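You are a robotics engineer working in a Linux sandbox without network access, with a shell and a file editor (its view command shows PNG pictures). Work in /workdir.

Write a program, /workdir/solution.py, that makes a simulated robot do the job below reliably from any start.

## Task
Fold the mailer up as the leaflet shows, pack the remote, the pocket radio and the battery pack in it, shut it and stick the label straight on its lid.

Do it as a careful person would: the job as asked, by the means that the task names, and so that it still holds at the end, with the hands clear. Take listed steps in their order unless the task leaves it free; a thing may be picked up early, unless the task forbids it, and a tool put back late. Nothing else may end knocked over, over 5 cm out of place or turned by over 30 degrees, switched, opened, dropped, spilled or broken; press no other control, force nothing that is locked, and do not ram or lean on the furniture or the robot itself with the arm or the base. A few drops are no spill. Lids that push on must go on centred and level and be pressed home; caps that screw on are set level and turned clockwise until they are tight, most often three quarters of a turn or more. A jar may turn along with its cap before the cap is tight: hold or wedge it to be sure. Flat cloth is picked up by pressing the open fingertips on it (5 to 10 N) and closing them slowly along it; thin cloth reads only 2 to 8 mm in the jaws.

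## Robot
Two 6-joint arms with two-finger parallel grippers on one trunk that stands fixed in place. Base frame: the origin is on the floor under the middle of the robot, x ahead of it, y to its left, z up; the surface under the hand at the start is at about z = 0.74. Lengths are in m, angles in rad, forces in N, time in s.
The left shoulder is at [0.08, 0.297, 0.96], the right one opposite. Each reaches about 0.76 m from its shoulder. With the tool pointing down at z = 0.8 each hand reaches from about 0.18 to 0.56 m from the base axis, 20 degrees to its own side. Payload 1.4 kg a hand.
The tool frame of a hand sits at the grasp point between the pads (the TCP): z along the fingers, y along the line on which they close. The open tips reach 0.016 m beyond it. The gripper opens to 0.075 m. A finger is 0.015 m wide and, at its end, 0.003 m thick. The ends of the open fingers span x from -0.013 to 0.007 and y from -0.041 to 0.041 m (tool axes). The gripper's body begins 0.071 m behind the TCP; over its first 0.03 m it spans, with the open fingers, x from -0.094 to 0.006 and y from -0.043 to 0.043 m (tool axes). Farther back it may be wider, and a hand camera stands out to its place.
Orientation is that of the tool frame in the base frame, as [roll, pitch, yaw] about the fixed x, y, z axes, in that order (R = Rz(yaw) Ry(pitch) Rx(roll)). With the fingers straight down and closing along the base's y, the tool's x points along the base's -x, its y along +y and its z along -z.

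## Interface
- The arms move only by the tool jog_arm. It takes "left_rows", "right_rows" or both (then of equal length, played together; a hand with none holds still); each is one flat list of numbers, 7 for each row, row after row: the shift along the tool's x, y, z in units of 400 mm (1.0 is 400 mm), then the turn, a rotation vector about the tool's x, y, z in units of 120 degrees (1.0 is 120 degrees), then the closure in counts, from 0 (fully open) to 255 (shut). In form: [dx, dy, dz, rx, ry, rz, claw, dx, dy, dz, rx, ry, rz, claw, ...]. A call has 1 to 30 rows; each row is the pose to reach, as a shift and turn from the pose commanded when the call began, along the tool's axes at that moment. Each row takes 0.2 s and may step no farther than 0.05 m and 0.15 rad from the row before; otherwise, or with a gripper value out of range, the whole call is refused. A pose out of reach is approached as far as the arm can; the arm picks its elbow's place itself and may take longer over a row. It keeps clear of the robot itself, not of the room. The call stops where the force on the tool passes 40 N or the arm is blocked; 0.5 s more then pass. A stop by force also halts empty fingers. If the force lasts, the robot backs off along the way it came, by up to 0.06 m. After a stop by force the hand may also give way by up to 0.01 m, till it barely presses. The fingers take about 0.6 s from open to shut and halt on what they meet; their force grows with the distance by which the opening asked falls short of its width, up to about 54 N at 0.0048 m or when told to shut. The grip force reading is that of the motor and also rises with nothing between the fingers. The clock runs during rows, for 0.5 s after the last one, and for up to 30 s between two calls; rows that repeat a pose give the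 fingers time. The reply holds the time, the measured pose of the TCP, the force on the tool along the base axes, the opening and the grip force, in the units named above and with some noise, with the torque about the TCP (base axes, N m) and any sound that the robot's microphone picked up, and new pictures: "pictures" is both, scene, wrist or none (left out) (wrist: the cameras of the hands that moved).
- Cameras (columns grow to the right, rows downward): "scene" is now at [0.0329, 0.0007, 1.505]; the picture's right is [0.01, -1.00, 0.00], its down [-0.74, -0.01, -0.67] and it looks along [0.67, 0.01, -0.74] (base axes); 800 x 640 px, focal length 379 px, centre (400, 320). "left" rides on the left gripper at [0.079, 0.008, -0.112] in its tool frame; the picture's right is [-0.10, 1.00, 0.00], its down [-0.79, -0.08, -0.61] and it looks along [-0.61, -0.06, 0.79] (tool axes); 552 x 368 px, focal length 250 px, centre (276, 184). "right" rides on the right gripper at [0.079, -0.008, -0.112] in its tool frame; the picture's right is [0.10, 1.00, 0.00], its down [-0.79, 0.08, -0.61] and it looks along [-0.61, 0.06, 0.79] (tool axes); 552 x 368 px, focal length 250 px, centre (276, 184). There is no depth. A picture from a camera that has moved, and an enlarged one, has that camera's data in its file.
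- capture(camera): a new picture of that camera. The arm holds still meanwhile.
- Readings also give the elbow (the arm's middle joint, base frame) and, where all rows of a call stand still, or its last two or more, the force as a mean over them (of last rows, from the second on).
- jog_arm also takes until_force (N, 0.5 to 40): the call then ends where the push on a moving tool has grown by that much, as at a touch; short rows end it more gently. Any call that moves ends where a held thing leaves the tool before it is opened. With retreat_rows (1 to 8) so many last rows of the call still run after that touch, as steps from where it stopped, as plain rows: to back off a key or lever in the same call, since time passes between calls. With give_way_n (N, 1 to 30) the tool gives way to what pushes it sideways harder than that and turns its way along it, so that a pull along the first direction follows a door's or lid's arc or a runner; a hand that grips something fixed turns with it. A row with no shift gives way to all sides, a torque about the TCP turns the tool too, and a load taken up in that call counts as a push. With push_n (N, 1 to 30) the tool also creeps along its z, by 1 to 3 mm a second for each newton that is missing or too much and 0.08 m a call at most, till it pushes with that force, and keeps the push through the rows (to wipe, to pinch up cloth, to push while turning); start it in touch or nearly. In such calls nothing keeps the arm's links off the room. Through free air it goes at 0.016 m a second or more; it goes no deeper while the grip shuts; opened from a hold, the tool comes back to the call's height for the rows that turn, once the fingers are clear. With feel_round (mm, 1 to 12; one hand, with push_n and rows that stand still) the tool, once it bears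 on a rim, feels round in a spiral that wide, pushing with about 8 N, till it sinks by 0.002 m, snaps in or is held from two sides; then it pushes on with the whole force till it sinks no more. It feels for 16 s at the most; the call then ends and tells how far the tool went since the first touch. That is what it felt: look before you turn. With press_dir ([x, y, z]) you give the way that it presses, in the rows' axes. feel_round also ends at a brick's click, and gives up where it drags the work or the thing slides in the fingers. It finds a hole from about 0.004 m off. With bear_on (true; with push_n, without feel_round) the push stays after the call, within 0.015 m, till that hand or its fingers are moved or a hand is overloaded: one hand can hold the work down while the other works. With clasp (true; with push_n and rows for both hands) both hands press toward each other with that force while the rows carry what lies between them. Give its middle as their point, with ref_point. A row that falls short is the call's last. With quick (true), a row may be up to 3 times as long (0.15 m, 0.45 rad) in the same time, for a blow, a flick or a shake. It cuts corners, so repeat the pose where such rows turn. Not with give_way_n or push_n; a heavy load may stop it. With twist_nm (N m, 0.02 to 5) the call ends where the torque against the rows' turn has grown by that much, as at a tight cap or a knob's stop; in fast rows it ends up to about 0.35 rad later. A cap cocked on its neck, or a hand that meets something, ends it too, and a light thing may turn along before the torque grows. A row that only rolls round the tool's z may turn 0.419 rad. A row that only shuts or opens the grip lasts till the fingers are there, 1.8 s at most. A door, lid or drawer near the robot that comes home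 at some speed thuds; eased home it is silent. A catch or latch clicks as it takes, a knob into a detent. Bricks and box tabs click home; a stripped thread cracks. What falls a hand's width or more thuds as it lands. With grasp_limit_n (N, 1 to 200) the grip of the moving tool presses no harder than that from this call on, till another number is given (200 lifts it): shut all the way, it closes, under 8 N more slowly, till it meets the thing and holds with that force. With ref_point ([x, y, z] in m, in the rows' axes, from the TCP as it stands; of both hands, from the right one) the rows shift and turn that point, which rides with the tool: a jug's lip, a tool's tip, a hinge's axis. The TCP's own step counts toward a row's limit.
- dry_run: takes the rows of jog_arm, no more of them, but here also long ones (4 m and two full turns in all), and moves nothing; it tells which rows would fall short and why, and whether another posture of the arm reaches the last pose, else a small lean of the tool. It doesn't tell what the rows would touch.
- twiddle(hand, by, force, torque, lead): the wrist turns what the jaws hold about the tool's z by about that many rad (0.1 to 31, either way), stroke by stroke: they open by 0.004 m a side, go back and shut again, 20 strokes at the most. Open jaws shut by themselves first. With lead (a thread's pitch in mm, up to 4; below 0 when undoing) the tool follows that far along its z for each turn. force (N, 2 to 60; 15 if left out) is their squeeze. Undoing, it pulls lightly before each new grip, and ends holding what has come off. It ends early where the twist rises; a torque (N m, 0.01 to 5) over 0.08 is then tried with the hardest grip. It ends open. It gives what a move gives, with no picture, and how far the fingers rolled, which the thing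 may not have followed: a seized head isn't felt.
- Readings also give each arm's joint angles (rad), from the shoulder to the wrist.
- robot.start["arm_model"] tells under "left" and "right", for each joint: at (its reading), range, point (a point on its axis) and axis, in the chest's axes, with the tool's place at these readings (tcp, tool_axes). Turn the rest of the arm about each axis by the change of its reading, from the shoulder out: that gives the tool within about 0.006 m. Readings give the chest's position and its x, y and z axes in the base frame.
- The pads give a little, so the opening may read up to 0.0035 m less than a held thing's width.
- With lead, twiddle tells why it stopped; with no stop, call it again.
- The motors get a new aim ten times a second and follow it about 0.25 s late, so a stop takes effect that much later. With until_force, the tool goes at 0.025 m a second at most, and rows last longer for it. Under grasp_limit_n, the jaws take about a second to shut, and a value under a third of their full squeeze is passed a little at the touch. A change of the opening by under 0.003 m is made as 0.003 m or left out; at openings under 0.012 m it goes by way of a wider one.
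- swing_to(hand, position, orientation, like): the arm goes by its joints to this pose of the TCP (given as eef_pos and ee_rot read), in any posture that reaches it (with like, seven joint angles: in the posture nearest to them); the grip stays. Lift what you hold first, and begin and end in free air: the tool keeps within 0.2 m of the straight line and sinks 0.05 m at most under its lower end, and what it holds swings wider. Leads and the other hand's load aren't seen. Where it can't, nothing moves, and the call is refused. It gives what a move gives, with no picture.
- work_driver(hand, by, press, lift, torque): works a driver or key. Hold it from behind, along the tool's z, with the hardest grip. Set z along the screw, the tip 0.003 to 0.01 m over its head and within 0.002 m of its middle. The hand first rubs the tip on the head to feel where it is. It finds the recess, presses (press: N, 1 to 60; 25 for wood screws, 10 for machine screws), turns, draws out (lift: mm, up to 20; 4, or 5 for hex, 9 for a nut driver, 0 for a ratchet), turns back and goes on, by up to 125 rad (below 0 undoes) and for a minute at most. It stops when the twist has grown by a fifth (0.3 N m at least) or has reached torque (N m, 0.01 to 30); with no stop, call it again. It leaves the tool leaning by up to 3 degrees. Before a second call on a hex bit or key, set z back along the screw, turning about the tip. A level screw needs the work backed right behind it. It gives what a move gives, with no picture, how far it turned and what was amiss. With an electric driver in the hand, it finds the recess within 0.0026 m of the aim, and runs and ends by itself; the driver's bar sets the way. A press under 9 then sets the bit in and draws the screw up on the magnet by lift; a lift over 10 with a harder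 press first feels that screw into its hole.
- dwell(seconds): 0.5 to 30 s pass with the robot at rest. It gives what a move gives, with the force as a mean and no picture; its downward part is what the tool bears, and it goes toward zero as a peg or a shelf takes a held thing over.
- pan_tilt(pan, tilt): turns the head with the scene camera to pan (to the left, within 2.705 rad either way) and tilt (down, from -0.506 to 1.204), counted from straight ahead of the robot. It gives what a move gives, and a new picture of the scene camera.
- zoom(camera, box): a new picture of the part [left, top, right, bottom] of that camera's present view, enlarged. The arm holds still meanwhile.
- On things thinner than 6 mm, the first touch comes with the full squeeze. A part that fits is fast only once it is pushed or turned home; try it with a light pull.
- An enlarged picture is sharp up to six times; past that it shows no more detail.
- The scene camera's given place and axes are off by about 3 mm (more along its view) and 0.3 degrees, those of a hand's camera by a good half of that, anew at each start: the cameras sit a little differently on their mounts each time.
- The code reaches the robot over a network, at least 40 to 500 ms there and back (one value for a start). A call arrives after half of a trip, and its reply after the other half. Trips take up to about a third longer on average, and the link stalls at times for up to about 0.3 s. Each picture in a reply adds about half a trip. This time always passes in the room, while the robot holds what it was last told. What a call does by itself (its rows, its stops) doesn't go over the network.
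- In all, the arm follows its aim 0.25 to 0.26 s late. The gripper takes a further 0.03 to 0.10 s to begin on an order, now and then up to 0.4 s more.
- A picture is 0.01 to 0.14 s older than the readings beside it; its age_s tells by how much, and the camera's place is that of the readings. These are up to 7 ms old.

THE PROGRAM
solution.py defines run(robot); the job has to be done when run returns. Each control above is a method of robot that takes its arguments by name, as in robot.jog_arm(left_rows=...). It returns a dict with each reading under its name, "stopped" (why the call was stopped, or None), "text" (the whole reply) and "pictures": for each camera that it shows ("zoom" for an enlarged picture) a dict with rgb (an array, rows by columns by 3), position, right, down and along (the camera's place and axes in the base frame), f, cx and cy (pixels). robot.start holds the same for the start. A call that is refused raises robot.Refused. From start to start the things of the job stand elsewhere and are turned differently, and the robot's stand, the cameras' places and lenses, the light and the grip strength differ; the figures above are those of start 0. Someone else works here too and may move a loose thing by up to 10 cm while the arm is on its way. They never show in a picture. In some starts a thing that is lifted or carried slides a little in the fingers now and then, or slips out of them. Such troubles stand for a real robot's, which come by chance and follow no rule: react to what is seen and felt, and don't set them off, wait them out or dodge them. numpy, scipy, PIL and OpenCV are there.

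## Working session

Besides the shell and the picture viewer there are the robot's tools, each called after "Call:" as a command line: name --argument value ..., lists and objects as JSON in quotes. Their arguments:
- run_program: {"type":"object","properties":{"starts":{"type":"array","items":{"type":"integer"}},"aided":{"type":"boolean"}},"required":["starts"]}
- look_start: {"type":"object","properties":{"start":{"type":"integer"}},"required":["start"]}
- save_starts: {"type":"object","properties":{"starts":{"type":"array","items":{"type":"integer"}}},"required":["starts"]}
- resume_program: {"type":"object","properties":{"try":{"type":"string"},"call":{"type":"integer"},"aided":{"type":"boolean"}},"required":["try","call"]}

Start 0 reads:
clock: 0.0
left_eef_pos: [0.2968, 0.2617, 0.9981]
left_ee_rot: [3.138, 0.003, -3.14]
left_wrist_force: [-0.7, 0.5, 0.6]
left_ft_torque: [0.0, 0.03, 0.01]
left_finger_gap: 0.0749
left_gripper_force: 0.0
left_joint angles: [0.138, 0.042, 0.0, 1.71, 1.386, 1.574, 0.14]
left_elbow: [0.0911, 0.2959, 1.2239]
right_eef_pos: [0.2991, -0.4008, 0.951]
right_ee_rot: [-3.133, 0.001, 3.137]
right_wrist_force: [0.2, 0.6, -1.0]
right_ft_torque: [0.01, 0.01, 0.03]
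right_finger_gap: 0.0749
right_gripper_force: 0.1
right_joint angles: [-0.339, 0.11, 0.0, 1.824, 1.204, 1.578, -0.333]
right_elbow: [0.1062, -0.3159, 1.2221]
chest position: [-0.0, 0.0, 0.9599]
chest axes: [[1.0, 0.0004, 0.0], [-0.0004, 1.0, 0.0], [0.0, 0.0, 1.0]]
head pan, tilt: [0.009, 0.836]
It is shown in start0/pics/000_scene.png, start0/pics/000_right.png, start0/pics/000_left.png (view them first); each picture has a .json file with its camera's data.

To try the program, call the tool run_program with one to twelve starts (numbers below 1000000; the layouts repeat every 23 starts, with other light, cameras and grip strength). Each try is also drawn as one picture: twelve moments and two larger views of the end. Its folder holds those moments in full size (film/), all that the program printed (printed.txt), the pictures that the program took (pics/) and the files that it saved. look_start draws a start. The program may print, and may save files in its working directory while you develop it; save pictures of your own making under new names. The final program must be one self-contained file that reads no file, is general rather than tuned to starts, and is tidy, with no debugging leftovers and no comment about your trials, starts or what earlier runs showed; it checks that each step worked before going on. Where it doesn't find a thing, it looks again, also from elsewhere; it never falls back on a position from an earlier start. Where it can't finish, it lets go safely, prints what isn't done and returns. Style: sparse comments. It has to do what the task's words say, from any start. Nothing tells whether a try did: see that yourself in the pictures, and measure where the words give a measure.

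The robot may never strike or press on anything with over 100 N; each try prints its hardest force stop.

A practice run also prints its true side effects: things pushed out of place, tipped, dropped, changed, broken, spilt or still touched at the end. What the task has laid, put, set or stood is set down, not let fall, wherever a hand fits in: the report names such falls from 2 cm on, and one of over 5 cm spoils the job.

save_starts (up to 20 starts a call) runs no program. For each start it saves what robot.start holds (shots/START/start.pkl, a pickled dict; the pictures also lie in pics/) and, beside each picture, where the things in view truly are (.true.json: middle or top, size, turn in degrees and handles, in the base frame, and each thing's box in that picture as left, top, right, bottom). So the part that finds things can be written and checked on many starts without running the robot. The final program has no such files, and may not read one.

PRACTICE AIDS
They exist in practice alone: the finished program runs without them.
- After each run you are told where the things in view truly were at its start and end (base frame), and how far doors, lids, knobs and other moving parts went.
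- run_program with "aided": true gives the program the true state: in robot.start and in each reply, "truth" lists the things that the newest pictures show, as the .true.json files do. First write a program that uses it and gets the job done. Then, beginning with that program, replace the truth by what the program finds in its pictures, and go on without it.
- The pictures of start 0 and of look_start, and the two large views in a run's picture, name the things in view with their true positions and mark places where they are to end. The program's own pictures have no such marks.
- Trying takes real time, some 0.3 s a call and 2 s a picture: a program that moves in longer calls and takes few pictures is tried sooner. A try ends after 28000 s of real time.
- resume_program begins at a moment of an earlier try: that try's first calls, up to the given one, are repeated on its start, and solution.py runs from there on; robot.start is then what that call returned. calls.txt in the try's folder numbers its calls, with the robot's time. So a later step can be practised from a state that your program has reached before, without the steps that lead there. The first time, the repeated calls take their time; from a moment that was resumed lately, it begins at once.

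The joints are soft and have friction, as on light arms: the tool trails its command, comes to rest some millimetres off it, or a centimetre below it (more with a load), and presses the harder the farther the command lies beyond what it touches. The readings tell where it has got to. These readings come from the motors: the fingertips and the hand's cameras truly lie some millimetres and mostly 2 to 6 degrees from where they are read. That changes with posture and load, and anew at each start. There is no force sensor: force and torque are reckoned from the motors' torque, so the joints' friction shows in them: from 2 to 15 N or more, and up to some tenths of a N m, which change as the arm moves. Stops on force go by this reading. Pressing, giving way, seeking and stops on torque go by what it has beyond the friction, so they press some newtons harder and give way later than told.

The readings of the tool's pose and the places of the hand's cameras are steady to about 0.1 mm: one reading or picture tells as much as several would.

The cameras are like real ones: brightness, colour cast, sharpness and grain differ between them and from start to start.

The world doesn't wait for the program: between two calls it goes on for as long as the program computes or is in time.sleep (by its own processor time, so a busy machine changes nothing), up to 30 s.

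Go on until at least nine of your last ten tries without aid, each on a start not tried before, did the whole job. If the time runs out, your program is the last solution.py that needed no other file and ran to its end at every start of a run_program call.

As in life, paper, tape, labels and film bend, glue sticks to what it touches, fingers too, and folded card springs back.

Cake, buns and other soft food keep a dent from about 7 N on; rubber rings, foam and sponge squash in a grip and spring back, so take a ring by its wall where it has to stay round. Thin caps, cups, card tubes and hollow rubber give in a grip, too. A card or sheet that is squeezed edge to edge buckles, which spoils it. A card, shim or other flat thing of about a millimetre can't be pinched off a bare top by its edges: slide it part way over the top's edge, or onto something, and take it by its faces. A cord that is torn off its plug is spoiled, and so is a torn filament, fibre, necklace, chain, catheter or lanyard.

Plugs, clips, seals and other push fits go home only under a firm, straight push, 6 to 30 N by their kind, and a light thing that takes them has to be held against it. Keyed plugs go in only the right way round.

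```bash
cd /workdir; ls -laR . | head -50; cat start0/pics/*.json; nproc; free -g; python3 -V; python3 -c "import numpy, scipy, cv2, PIL; print(numpy.__version__, scipy.__version__, cv2.__version__, PIL.__version__)"
```

```text
.:
total 16
drwxr-xr-x  4 agent agent 4096 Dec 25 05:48 .
drwxr-xr-x 22 root  root  4096 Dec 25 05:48 ..
drwxr-xr-x  2 agent agent 4096 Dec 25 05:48 pics
drwxr-xr-x  3 agent agent 4096 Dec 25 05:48 start0

./pics:
total 8
drwxr-xr-x 2 agent agent 4096 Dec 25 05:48 .
drwxr-xr-x 4 agent agent 4096 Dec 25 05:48 ..

./start0:
total 12
drwxr-xr-x 3 agent agent 4096 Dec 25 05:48 .
drwxr-xr-x 4 agent agent 4096 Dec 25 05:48 ..
drwxr-xr-x 2 agent agent 4096 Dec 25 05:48 pics

./start0/pics:
total 1212
drwxr-xr-x 2 agent agent   4096 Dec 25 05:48 .
drwxr-xr-x 3 agent agent   4096 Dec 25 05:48 ..
-rw-r--r-- 1 agent agent    198 Jan  1  1970 000_left.json
-rw-r--r-- 1 agent agent 256901 Jan  1  1970 000_left.png
-rw-r--r-- 1 agent agent    200 Jan  1  1970 000_right.json
-rw-r--r-- 1 agent agent 287705 Jan  1  1970 000_right.png
-rw-r--r-- 1 agent agent    194 Jan  1  1970 000_scene.json
-rw-r--r-- 1 agent agent 670633 Jan  1  1970 000_scene.png
{"position": [0.217, 0.2691, 1.1113], "right": [0.0946, 0.9955, 0.0029], "down": [0.7851, -0.0764, 0.6147], "along": [0.6121, -0.0559, -0.7888], "f": 250.5, "cx": 276.0, "cy": 184.0, "age_s": 0.031}{"position": [0.2202, -0.4081, 1.0636], "right": [-0.0942, 0.9955, -0.0093], "down": [0.7873, 0.0802, 0.6114], "along": [0.6094, 0.0503, -0.7913], "f": 250.5, "cx": 276.0, "cy": 184.0, "age_s": 0.038}{"position": [0.0329, 0.0007, 1.505], "right": [0.0093, -1.0, 0.0], "down": [-0.7421, -0.0069, -0.6703], "along": [0.6703, 0.0063, -0.7421], "f": 379.4, "cx": 400.0, "cy": 320.0, "age_s": 0.016}2
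               total        used        free      shared  buff/cache   available
Mem:               3           0           3           0           0           3
Swap:              0           0           0
Python 3.13.15
2.3.5 1.16.1 4.12.0 12.3.0
```

View /workdir/start0/pics/000_scene.png

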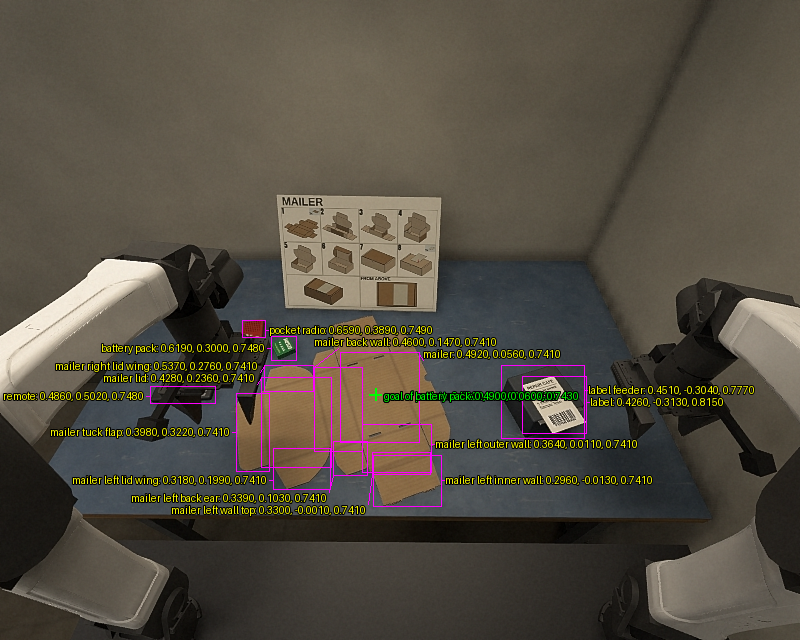

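View /workdir/start0/pics/000_right.png

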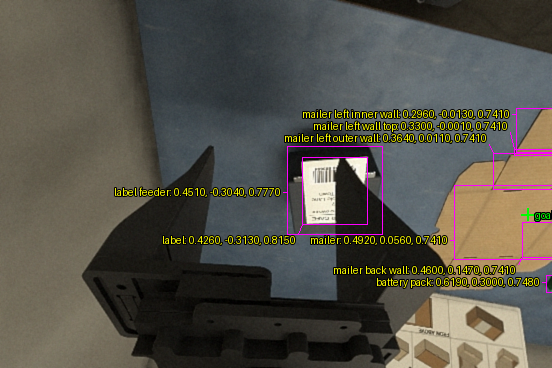

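View /workdir/start0/pics/000_left.png

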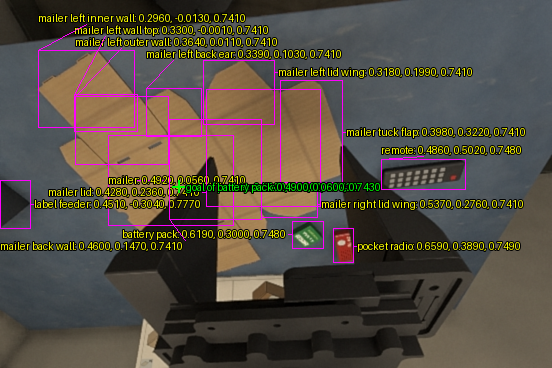

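Call:
save_starts --starts '[0,1,2,3,4,5,6,7,8,9,10,11]'

```text
shots/0: start.pkl, pics/000_scene.true.json, pics/000_right.true.json, pics/000_left.true.json
shots/1: start.pkl, pics/000_scene.true.json, pics/000_right.true.json, pics/000_left.true.json
shots/2: start.pkl, pics/000_scene.true.json, pics/000_right.true.json, pics/000_left.true.json
shots/3: start.pkl, pics/000_scene.true.json, pics/000_right.true.json, pics/000_left.true.json
shots/4: start.pkl, pics/000_scene.true.json, pics/000_right.true.json, pics/000_left.true.json
shots/5: start.pkl, pics/000_scene.true.json, pics/000_right.true.json, pics/000_left.true.json
shots/6: start.pkl, pics/000_scene.true.json, pics/000_right.true.json, pics/000_left.true.json
shots/7: start.pkl, pics/000_scene.true.json, pics/000_right.true.json, pics/000_left.true.json
shots/8: start.pkl, pics/000_scene.true.json, pics/000_right.true.json, pics/000_left.true.json
shots/9: start.pkl, pics/000_scene.true.json, pics/000_right.true.json, pics/000_left.true.json
shots/10: start.pkl, pics/000_scene.true.json, pics/000_right.true.json, pics/000_left.true.json
shots/11: start.pkl, pics/000_scene.true.json, pics/000_right.true.json, pics/000_left.true.json
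```

```bash
cd /workdir; cat > solution.py <<'EOF'
import numpy as np
from PIL import Image
def run(robot):
    print(robot.start.keys())
    print(robot.start['text'])
    print(robot.start.get('truth'))
    print(robot.start['arm_model'])
    for i,b in enumerate([[270,185,450,320],[275,195,365,260],[355,195,445,260],[275,235,365,315],[355,235,445,315],[220,300,480,520],[490,350,600,445]]):
        r=robot.zoom(camera='scene',box=b)
        print(r['text'])
        Image.fromarray(r['pictures']['zoom']['rgb']).save(f'z{i}.png')
EOF
```

```text
(no output)
```

Call:
run_program --starts '[0]' --aided true

```text
start 0: the program ran to its end; ended at 4 s after 7 calls; force stops 0; side effects: none; picture: runs/002_start0/film.png
truly, at the start (base frame, m): mailer middle [0.492, 0.056, 0.741], turned 19.0 degrees; remote middle [0.486, 0.502, 0.748], turned -87.0 degrees; mailer inside top [0.49, 0.06, 0.743], turned 19.0 degrees; pocket radio middle [0.659, 0.389, 0.749], turned 9.0 degrees; battery pack middle [0.619, 0.3, 0.748], turned -148.0 degrees; label middle [0.426, -0.313, 0.815], turned -71.0 degrees; label feeder middle [0.451, -0.304, 0.777], turned -71.0 degrees; mailer left lid wing middle [0.318, 0.199, 0.741], turned to 0.0 degrees (shut 90.0, open 0.0); mailer tuck flap middle [0.398, 0.322, 0.741], turned to -0.0 degrees (shut 90.0, open 0.0); mailer lid middle [0.428, 0.236, 0.741], turned to 0.0 degrees (shut 90.0, open 0.0); mailer left back ear middle [0.339, 0.103, 0.741], turned to 0.0 degrees (shut 90.0, open 0.0); mailer back wall middle [0.46, 0.147, 0.741], turned to -0.0 degrees (shut 90.0, open 0.0); mailer right lid wing middle [0.537, 0.276, 0.741], turned to 0.0 degrees (shut 90.0, open 0.0); mailer left outer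 wall middle [0.364, 0.011, 0.741], turned to 0.0 degrees (shut 90.0, open 0.0); mailer left wall top middle [0.33, -0.001, 0.741], turned to 0.0 degrees (shut 90.0, open 0.0); mailer left inner wall middle [0.296, -0.013, 0.741], turned to 0.0 degrees (shut 90.0, open 0.0)
truly, at the end (base frame, m): mailer middle [0.492, 0.056, 0.741], turned 19.0 degrees; remote middle [0.486, 0.502, 0.748], turned -87.0 degrees; mailer inside top [0.49, 0.06, 0.743], turned 19.0 degrees; pocket radio middle [0.659, 0.389, 0.749], turned 9.0 degrees; battery pack middle [0.619, 0.3, 0.748], turned -148.0 degrees; label middle [0.426, -0.313, 0.815], turned -71.0 degrees; label feeder middle [0.451, -0.304, 0.777], turned -71.0 degrees; mailer left lid wing middle [0.318, 0.199, 0.741], turned to 0.0 degrees (shut 90.0, open 0.0); mailer tuck flap middle [0.398, 0.322, 0.741], turned to -0.0 degrees (shut 90.0, open 0.0); mailer lid middle [0.428, 0.236, 0.741], turned to 0.0 degrees (shut 90.0, open 0.0); mailer left back ear middle [0.339, 0.103, 0.741], turned to 0.0 degrees (shut 90.0, open 0.0); mailer back wall middle [0.46, 0.147, 0.741], turned to -0.0 degrees (shut 90.0, open 0.0); mailer right lid wing middle [0.537, 0.276, 0.741], turned to 0.0 degrees (shut 90.0, open 0.0); mailer left outer wall middle [0.364, 0.011, 0.741], turned to 0.0 degrees (shut 90.0, open 0.0); mailer left wall top middle [0.33, -0.001, 0.741], turned to 0.0 degrees (shut 90.0, open 0.0); mailer left inner wall middle [0.296, -0.013, 0.741], turned to 0.0 degrees (shut 90.0, open 0.0)
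truly, parts that move: mailer left lid wing turns from 90 (shut) to 0 (open) degrees: 0 at the start, 0 to 0 on the way, 0 at the end; mailer tuck flap turns from 90 (shut) to 0 (open) degrees: -0 at the start, -0 to -0 on the way, -0 at the end; mailer lid turns from 90 (shut) to 0 (open) degrees: 0 at the start, 0 to 0 on the way, 0 at the end; mailer left back ear turns from 90 (shut) to 0 (open) degrees: 0 at the start, 0 to 0 on the way, 0 at the end; mailer back wall turns from 90 (shut) to 0 (open) degrees: -0 at the start, -0 to -0 on the way, -0 at the end; mailer right lid wing turns from 90 (shut) to 0 (open) degrees: 0 at the start, 0 to 0 on the way, 0 at the end; mailer left outer wall turns from 90 (shut) to 0 (open) degrees: 0 at the start, 0 to 0 on the way, 0 at the end; mailer left wall top turns from 90 (shut) to 0 (open) degrees: 0 at the start, 0 to 0 on the way, 0 at the end
vot': [0.515, 0.265, 0.741], 'now': 0.0, 'shut_open': [90.0, 0.0]}, {'name': 'mailer left outer wall', 'centre': [0.364, 0.011, 0.741], 'moves': 'turns', 'axis': [-0.33, 0.94, 0.0], 'pivot': [0.394, 0.021, 0.741], 'now': 0.0, 'shut_open': [90.0, 0.0]}, {'name': 'mailer left wall top', 'centre': [0.33, -0.001, 0.741], 'moves': 'turns', 'axis': [-0.33, 0.94, 0.0], 'pivot': [0.333, 0.0, 0.741], 'now': 0.0, 'shut_open': [90.0, 0.0]}, {'name': 'mailer left inner wall', 'centre': [0.296, -0.013, 0.741], 'handles': [[0.274, -0.021, 0.741]], 'moves': 'turns', 'axis': [-0.33, 0.94, 0.0], 'pivot': [0.327, -0.003, 0.741], 'now': 0.0, 'shut_open': [90.0, 0.0]}]
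{'left': {'at': [0.13771, 0.04171, 0.0, 1.71007, 1.38579, 1.57411, 0.13875], 'range': [[-2.58309, 3.01942], [-1.53589, 2.05949], [0.0, 0.0], [0.03491, 3.05433], [-1.53589, 1.53589], [0.03491, 3.10669], [-2.05949, 2.05949]], 'point': [[0.06, 0.3, -0.0409], [0.0798, 0.2972, 0.0], [0.0798, 0.2972, 0.0], [0.0907, 0.2957, 0.2638], [0.3401, 0.2612, 0.2787], [0.3795, 0.2557, 0.2048], [0.3406, 0.2612, 0.1694]], 'axis': [[0.0, 0.0, -1.0], [0.1373, 0.9905, 0.0], [0.0, 0.0, 0.0], [0.1373, 0.9905, 0.0], [0.1373, 0.9905, 0.0], [0.9905, -0.1373, 0.0039], [-0.0043, -0.0027, 1.0]], 'slides': [False, False, False, False, False, False, False], 'tcp': [0.2971, 0.2615, 0.0382], 'tool_axes': [[-1.0, -0.0011, -0.0043], [-0.0011, 1.0, 0.0027], [0.0043, 0.0027, -1.0]]}, 'right': {'at': [-0.33877, 0.11065, 0.0, 1.82352, 1.20358, 1.57865, -0.33388], 'range': [[-2.58309, 3.01942], [-1.53589, 2.05949], [0.0, 0.0], [0.03491, 3.05433], [-1.53589, 1.53589], [0.03491, 3.10669], [-2.05949, 2.05949]], 'point': [[0.06, -0.3, -0.0409], [0.0789, -0.3066, 0.0], [0.0789, -0.3066, 0.0], [0.1064, -0.3163, 0.2624], [0.3425, -0.3995, 0.2314], [0.38, -0.4127, 0.1575], [0.3428, -0.3999, 0.1221]], 'axis': [[0.0, 0.0, 1.0], [0.3323, 0.9432, 0.0], [0.0, 0.0, 0.0], [0.3323, 0.9432, 0.0], [0.3323, 0.9432, 0.0], [-0.9432, 0.3323, -0.0039], [0.0011, -0.0087, -1.0]], 'slides': [False, False, False, False, False, False, False], 'tcp': [0.2989, -0.4008, -0.009], 'tool_axes': [[-1.0, 0.005, -0.0011], [0.005, 1.0, -0.0087], [0.0011, -0.0087, -1.0]]}}
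4.44 times; it has an f, cx and cy of its own
8.89 times; it has an f, cx and cy of its own
8.89 times; it has an f, cx and cy of its own
8.00 times; it has an f, cx and cy of its own
8.00 times; it has an f, cx and cy of its own
2.91 times; it has an f, cx and cy of its own
6.74 times; it has an f, cx and cy of its own
```

```bash
cd /workdir; ls -R runs | head -60; cat runs/002_start0/printed.txt | head -60; cat shots/0/pics/000_scene.true.json
```

```text
runs:
002_start0

runs/002_start0:
calls.txt
film
film.png
pics
printed.txt
solution.py
z0.png
z1.png
z2.png
z3.png
z4.png
z5.png
z6.png

runs/002_start0/film:
00_0s.png
01_0s.png
02_0s.png
03_0s.png
04_0s.png
05_0s.png
06_4s.png
07_4s.png
08_4s.png
09_4s.png
10_4s.png
11_4s.png

runs/002_start0/pics:
000_left.json
000_left.png
000_right.json
000_right.png
000_scene.json
000_scene.png
001_zoom.json
001_zoom.png
002_zoom.json
002_zoom.png
003_zoom.json
003_zoom.png
004_zoom.json
004_zoom.png
005_zoom.json
005_zoom.png
006_zoom.json
006_zoom.png
007_zoom.json
007_zoom.png
dict_keys(['stopped', 'text', 'clock', 'left_eef_pos', 'left_ee_rot', 'left_wrist_force', 'left_ft_torque', 'left_finger_gap', 'left_gripper_force', 'left_joint angles', 'left_elbow', 'right_eef_pos', 'right_ee_rot', 'right_wrist_force', 'right_ft_torque', 'right_finger_gap', 'right_gripper_force', 'right_joint angles', 'right_elbow', 'chest position', 'chest axes', 'head pan, tilt', 'truth', 'pictures', 'arm_model'])
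clock: 0.0
left_eef_pos: [0.2968, 0.2617, 0.9981]
left_ee_rot: [3.138, 0.003, -3.14]
left_wrist_force: [-0.7, 0.5, 0.6]
left_ft_torque: [0.0, 0.03, 0.01]
left_finger_gap: 0.0749
left_gripper_force: 0.0
left_joint angles: [0.138, 0.042, 0.0, 1.71, 1.386, 1.574, 0.14]
left_elbow: [0.0911, 0.2959, 1.2239]
right_eef_pos: [0.2991, -0.4008, 0.951]
right_ee_rot: [-3.133, 0.001, 3.137]
right_wrist_force: [0.2, 0.6, -1.0]
right_ft_torque: [0.01, 0.01, 0.03]
right_finger_gap: 0.0749
right_gripper_force: 0.1
right_joint angles: [-0.339, 0.11, 0.0, 1.824, 1.204, 1.578, -0.333]
right_elbow: [0.1062, -0.3159, 1.2221]
chest position: [-0.0, 0.0, 0.9599]
chest axes: [[1.0, 0.0004, 0.0], [-0.0004, 1.0, 0.0], [0.0, 0.0, 1.0]]
head pan, tilt: [0.009, 0.836]
[{'name': 'mailer', 'centre': [0.492, 0.056, 0.741], 'size': [0.206, 0.128, 0.003], 'yaw': 19.0, 'tilt': 0, 'foot_top_z': [0.74, 0.743]}, {'name': 'remote', 'centre': [0.486, 0.502, 0.748], 'size': [0.135, 0.04, 0.016], 'yaw': -87.0, 'tilt': 0, 'foot_top_z': [0.74, 0.755]}, {'name': 'mailer inside', 'top': [0.49, 0.06, 0.743], 'size': [0.162, 0.101], 'yaw': 19.0}, {'name': 'pocket radio', 'centre': [0.659, 0.389, 0.749], 'size': [0.092, 0.054, 0.018], 'yaw': 9.0, 'tilt': 0, 'foot_top_z': [0.74, 0.758]}, {'name': 'battery pack', 'centre': [0.619, 0.3, 0.748], 'size': [0.048, 0.046, 0.016], 'yaw': -148.0, 'tilt': 0, 'foot_top_z': [0.74, 0.756]}, {'name': 'label', 'centre': [0.426, -0.313, 0.815], 'size': [0.076, 0.114, 0.0], 'yaw': -71.0, 'tilt': 0, 'foot_top_z': [0.814, 0.816]}, {'name': 'label feeder', 'centre': [0.451, -0.304, 0.777], 'size': [0.12, 0.118, 0.075], 'yaw': -71.0, 'tilt': 0, 'foot_top_z': [0.74, 0.815]}, {'name': 'mailer left lid wing', 'centre': [0.318, 0.199, 0.741], 'handles': [[0.291, 0.203, 0.741]], 'moves': 'turns',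 'axis': [-0.33, 0.94, 0.0], 'pivot': [0.342, 0.204, 0.741], 'now': 0.0, 'shut_open': [90.0, 0.0]}, {'name': 'mailer tuck flap', 'centre': [0.398, 0.322, 0.741], 'handles': [[0.391, 0.342, 0.741]], 'moves': 'turns', 'axis': [0.94, 0.33, 0.0], 'pivot': [0.407, 0.295, 0.741], 'now': -0.0, 'shut_open': [90.0, 0.0]}, {'name': 'mailer lid', 'centre': [0.428, 0.236, 0.741], 'moves': 'turns', 'axis': [0.94, 0.33, 0.0], 'pivot': [0.449, 0.177, 0.741], 'now': 0.0, 'shut_open': [90.0, 0.0]}, {'name': 'mailer left back ear', 'centre': [0.339, 0.103, 0.741], 'handles': [[0.318, 0.091, 0.741]], 'moves': 'turns', 'axis': [-0.33, 0.94, 0.0], 'pivot': [0.365, 0.114, 0.741], 'now': 0.0, 'shut_open': [90.0, 0.0]}, {'name': 'mailer back wall', 'centre': [0.46, 0.147, 0.741], 'moves': 'turns', 'axis': [0.94, 0.33, 0.0], 'pivot': [0.47, 0.116, 0.741], 'now': -0.0, 'shut_open': [90.0, 0.0]}, {'name': 'mailer right lid wing', 'centre': [0.537, 0.276, 0.741], 'handles': [[0.555, 0.297, 0.741]], 'moves': 'turns', 'axis': [0.33, -0.94, 0.0], 'pivot': [0.515, 0.265, 0.741], 'now': 0.0, 'shut_open': [90.0, 0.0]}, {'name': 'mailer left outer wall', 'centre': [0.364, 0.011, 0.741], 'moves': 'turns', 'axis': [-0.33, 0.94, 0.0], 'pivot': [0.394, 0.021, 0.741], 'now': 0.0, 'shut_open': [90.0, 0.0]}, {'name': 'mailer left wall top', 'centre': [0.33, -0.001, 0.741], 'moves': 'turns', 'axis': [-0.33, 0.94, 0.0], 'pivot': [0.333, 0.0, 0.741], 'now': 0.0, 'shut_open': [90.0, 0.0]}, {'name': 'mailer left inner wall', 'centre': [0.296, -0.013, 0.741], 'handles': [[0.274, -0.021, 0.741]], 'moves': 'turns', 'axis': [-0.33, 0.94, 0.0], 'pivot': [0.327, -0.003, 0.741], 'now': 0.0, 'shut_open': [90.0, 0.0]}]
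{'left': {'at': [0.13771, 0.04171, 0.0, 1.71007, 1.38579, 1.57411, 0.13875], 'range': [[-2.58309, 3.01942], [-1.53589, 2.05949], [0.0, 0.0], [0.03491, 3.05433], [-1.53589, 1.53589], [0.03491, 3.10669], [-2.05949, 2.05949]], 'point': [[0.06, 0.3, -0.0409], [0.0798, 0.2972, 0.0], [0.0798, 0.2972, 0.0], [0.0907, 0.2957, 0.2638], [0.3401, 0.2612, 0.2787], [0.3795, 0.2557, 0.2048], [0.3406, 0.2612, 0.1694]], 'axis': [[0.0, 0.0, -1.0], [0.1373, 0.9905, 0.0], [0.0, 0.0, 0.0], [0.1373, 0.9905, 0.0], [0.1373, 0.9905, 0.0], [0.9905, -0.1373, 0.0039], [-0.0043, -0.0027, 1.0]], 'slides': [False, False, False, False, False, False, False], 'tcp': [0.2971, 0.2615, 0.0382], 'tool_axes': [[-1.0, -0.0011, -0.0043], [-0.0011, 1.0, 0.0027], [0.0043, 0.0027, -1.0]]}, 'right': {'at': [-0.33877, 0.11065, 0.0, 1.82352, 1.20358, 1.57865, -0.33388], 'range': [[-2.58309, 3.01942], [-1.53589, 2.05949], [0.0, 0.0], [0.03491, 3.05433], [-1.53589, 1.53589], [0.03491, 3.10669], [-2.05949, 2.05949]], 'point': [[0.06, -0.3, -0.0409], [0.0789, -0.3066, 0.0], [0.0789, -0.3066, 0.0], [0.1064, -0.3163, 0.2624], [0.3425, -0.3995, 0.2314], [0.38, -0.4127, 0.1575], [0.3428, -0.3999, 0.1221]], 'axis': [[0.0, 0.0, 1.0], [0.3323, 0.9432, 0.0], [0.0, 0.0, 0.0], [0.3323, 0.9432, 0.0], [0.3323, 0.9432, 0.0], [-0.9432, 0.3323, -0.0039], [0.0011, -0.0087, -1.0]], 'slides': [False, False, False, False, False, False, False], 'tcp': [0.2989, -0.4008, -0.009], 'tool_axes': [[-1.0, 0.005, -0.0011], [0.005, 1.0, -0.0087], [0.0011, -0.0087, -1.0]]}}
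4.44 times; it has an f, cx and cy of its own
8.89 times; it has an f, cx and cy of its own
8.89 times; it has an f, cx and cy of its own
8.00 times; it has an f, cx and cy of its own
8.00 times; it has an f, cx and cy of its own
2.91 times; it has an f, cx and cy of its own
6.74 times; it has an f, cx and cy of its own
{"time_s": 0.0, "things": [{"name": "mailer", "centre": [0.492, 0.056, 0.741], "size": [0.206, 0.128, 0.003], "yaw": 19.0, "tilt": 0, "foot_top_z": [0.74, 0.743], "box": [340, 352, 419, 442]}, {"name": "remote", "centre": [0.486, 0.502, 0.748], "size": [0.135, 0.04, 0.016], "yaw": -87.0, "tilt": 0, "foot_top_z": [0.74, 0.755], "box": [150, 386, 215, 403]}, {"name": "mailer inside", "top": [0.49, 0.06, 0.743], "size": [0.162, 0.101], "yaw": 19.0}, {"name": "pocket radio", "centre": [0.659, 0.389, 0.749], "size": [0.092, 0.054, 0.018], "yaw": 9.0, "tilt": 0, "foot_top_z": [0.74, 0.758], "box": [242, 320, 265, 337]}, {"name": "battery pack", "centre": [0.619, 0.3, 0.748], "size": [0.048, 0.046, 0.016], "yaw": -148.0, "tilt": 0, "foot_top_z": [0.74, 0.756], "box": [271, 336, 296, 360]}, {"name": "label", "centre": [0.426, -0.313, 0.815], "size": [0.076, 0.114, 0.0], "yaw": -71.0, "tilt": 0, "foot_top_z": [0.814, 0.816], "box": [522, 376, 586, 433]}, {"name": "label feeder", "centre": [0.451, -0.304, 0.777], "size": [0.12, 0.118, 0.075], "yaw": -71.0, "tilt": 0, "foot_top_z": [0.74, 0.815], "box": [501, 365, 584, 438]}, {"name": "mailer left lid wing", "centre": [0.318, 0.199, 0.741], "handles": [[0.291, 0.203, 0.741]], "moves": "turns", "axis": [-0.33, 0.94, 0.0], "pivot": [0.342, 0.204, 0.741], "now": 0.0, "shut_open": [90.0, 0.0], "box": [273, 448, 330, 489]}, {"name": "mailer tuck flap", "centre": [0.398, 0.322, 0.741], "handles": [[0.391, 0.342, 0.741]],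 "moves": "turns", "axis": [0.94, 0.33, 0.0], "pivot": [0.407, 0.295, 0.741], "now": -0.0, "shut_open": [90.0, 0.0], "box": [236, 393, 269, 471]}, {"name": "mailer lid", "centre": [0.428, 0.236, 0.741], "moves": "turns", "axis": [0.94, 0.33, 0.0], "pivot": [0.449, 0.177, 0.741], "now": 0.0, "shut_open": [90.0, 0.0], "box": [261, 377, 331, 467]}, {"name": "mailer left back ear", "centre": [0.339, 0.103, 0.741], "handles": [[0.318, 0.091, 0.741]], "moves": "turns", "axis": [-0.33, 0.94, 0.0], "pivot": [0.365, 0.114, 0.741], "now": 0.0, "shut_open": [90.0, 0.0], "box": [333, 441, 367, 475]}, {"name": "mailer back wall", "centre": [0.46, 0.147, 0.741], "moves": "turns", "axis": [0.94, 0.33, 0.0], "pivot": [0.47, 0.116, 0.741], "now": -0.0, "shut_open": [90.0, 0.0], "box": [314, 367, 362, 451]}, {"name": "mailer right lid wing", "centre": [0.537, 0.276, 0.741], "handles": [[0.555, 0.297, 0.741]], "moves": "turns", "axis": [0.33, -0.94, 0.0], "pivot": [0.515, 0.265, 0.741], "now": 0.0, "shut_open": [90.0, 0.0], "box": [264, 365, 313, 391]}, {"name": "mailer left outer wall", "centre": [0.364, 0.011, 0.741], "moves": "turns", "axis": [-0.33, 0.94, 0.0], "pivot": [0.394, 0.021, 0.741], "now": 0.0, "shut_open": [90.0, 0.0], "box": [362, 424, 431, 472]}, {"name": "mailer left wall top", "centre": [0.33, -0.001, 0.741], "moves": "turns", "axis": [-0.33, 0.94, 0.0], "pivot": [0.333, 0.0, 0.741], "now": 0.0, "shut_open": [90.0, 0.0], "box": [372, 452, 430, 474]}, {"name": "mailer left inner wall", "centre": [0.296, -0.013, 0.741], "handles": [[0.274, -0.021, 0.741]], "moves": "turns", "axis": [-0.33, 0.94, 0.0], "pivot": [0.327, -0.003, 0.741], "now": 0.0, "shut_open": [90.0, 0.0], "box": [373, 455, 441, 506]}]}
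```

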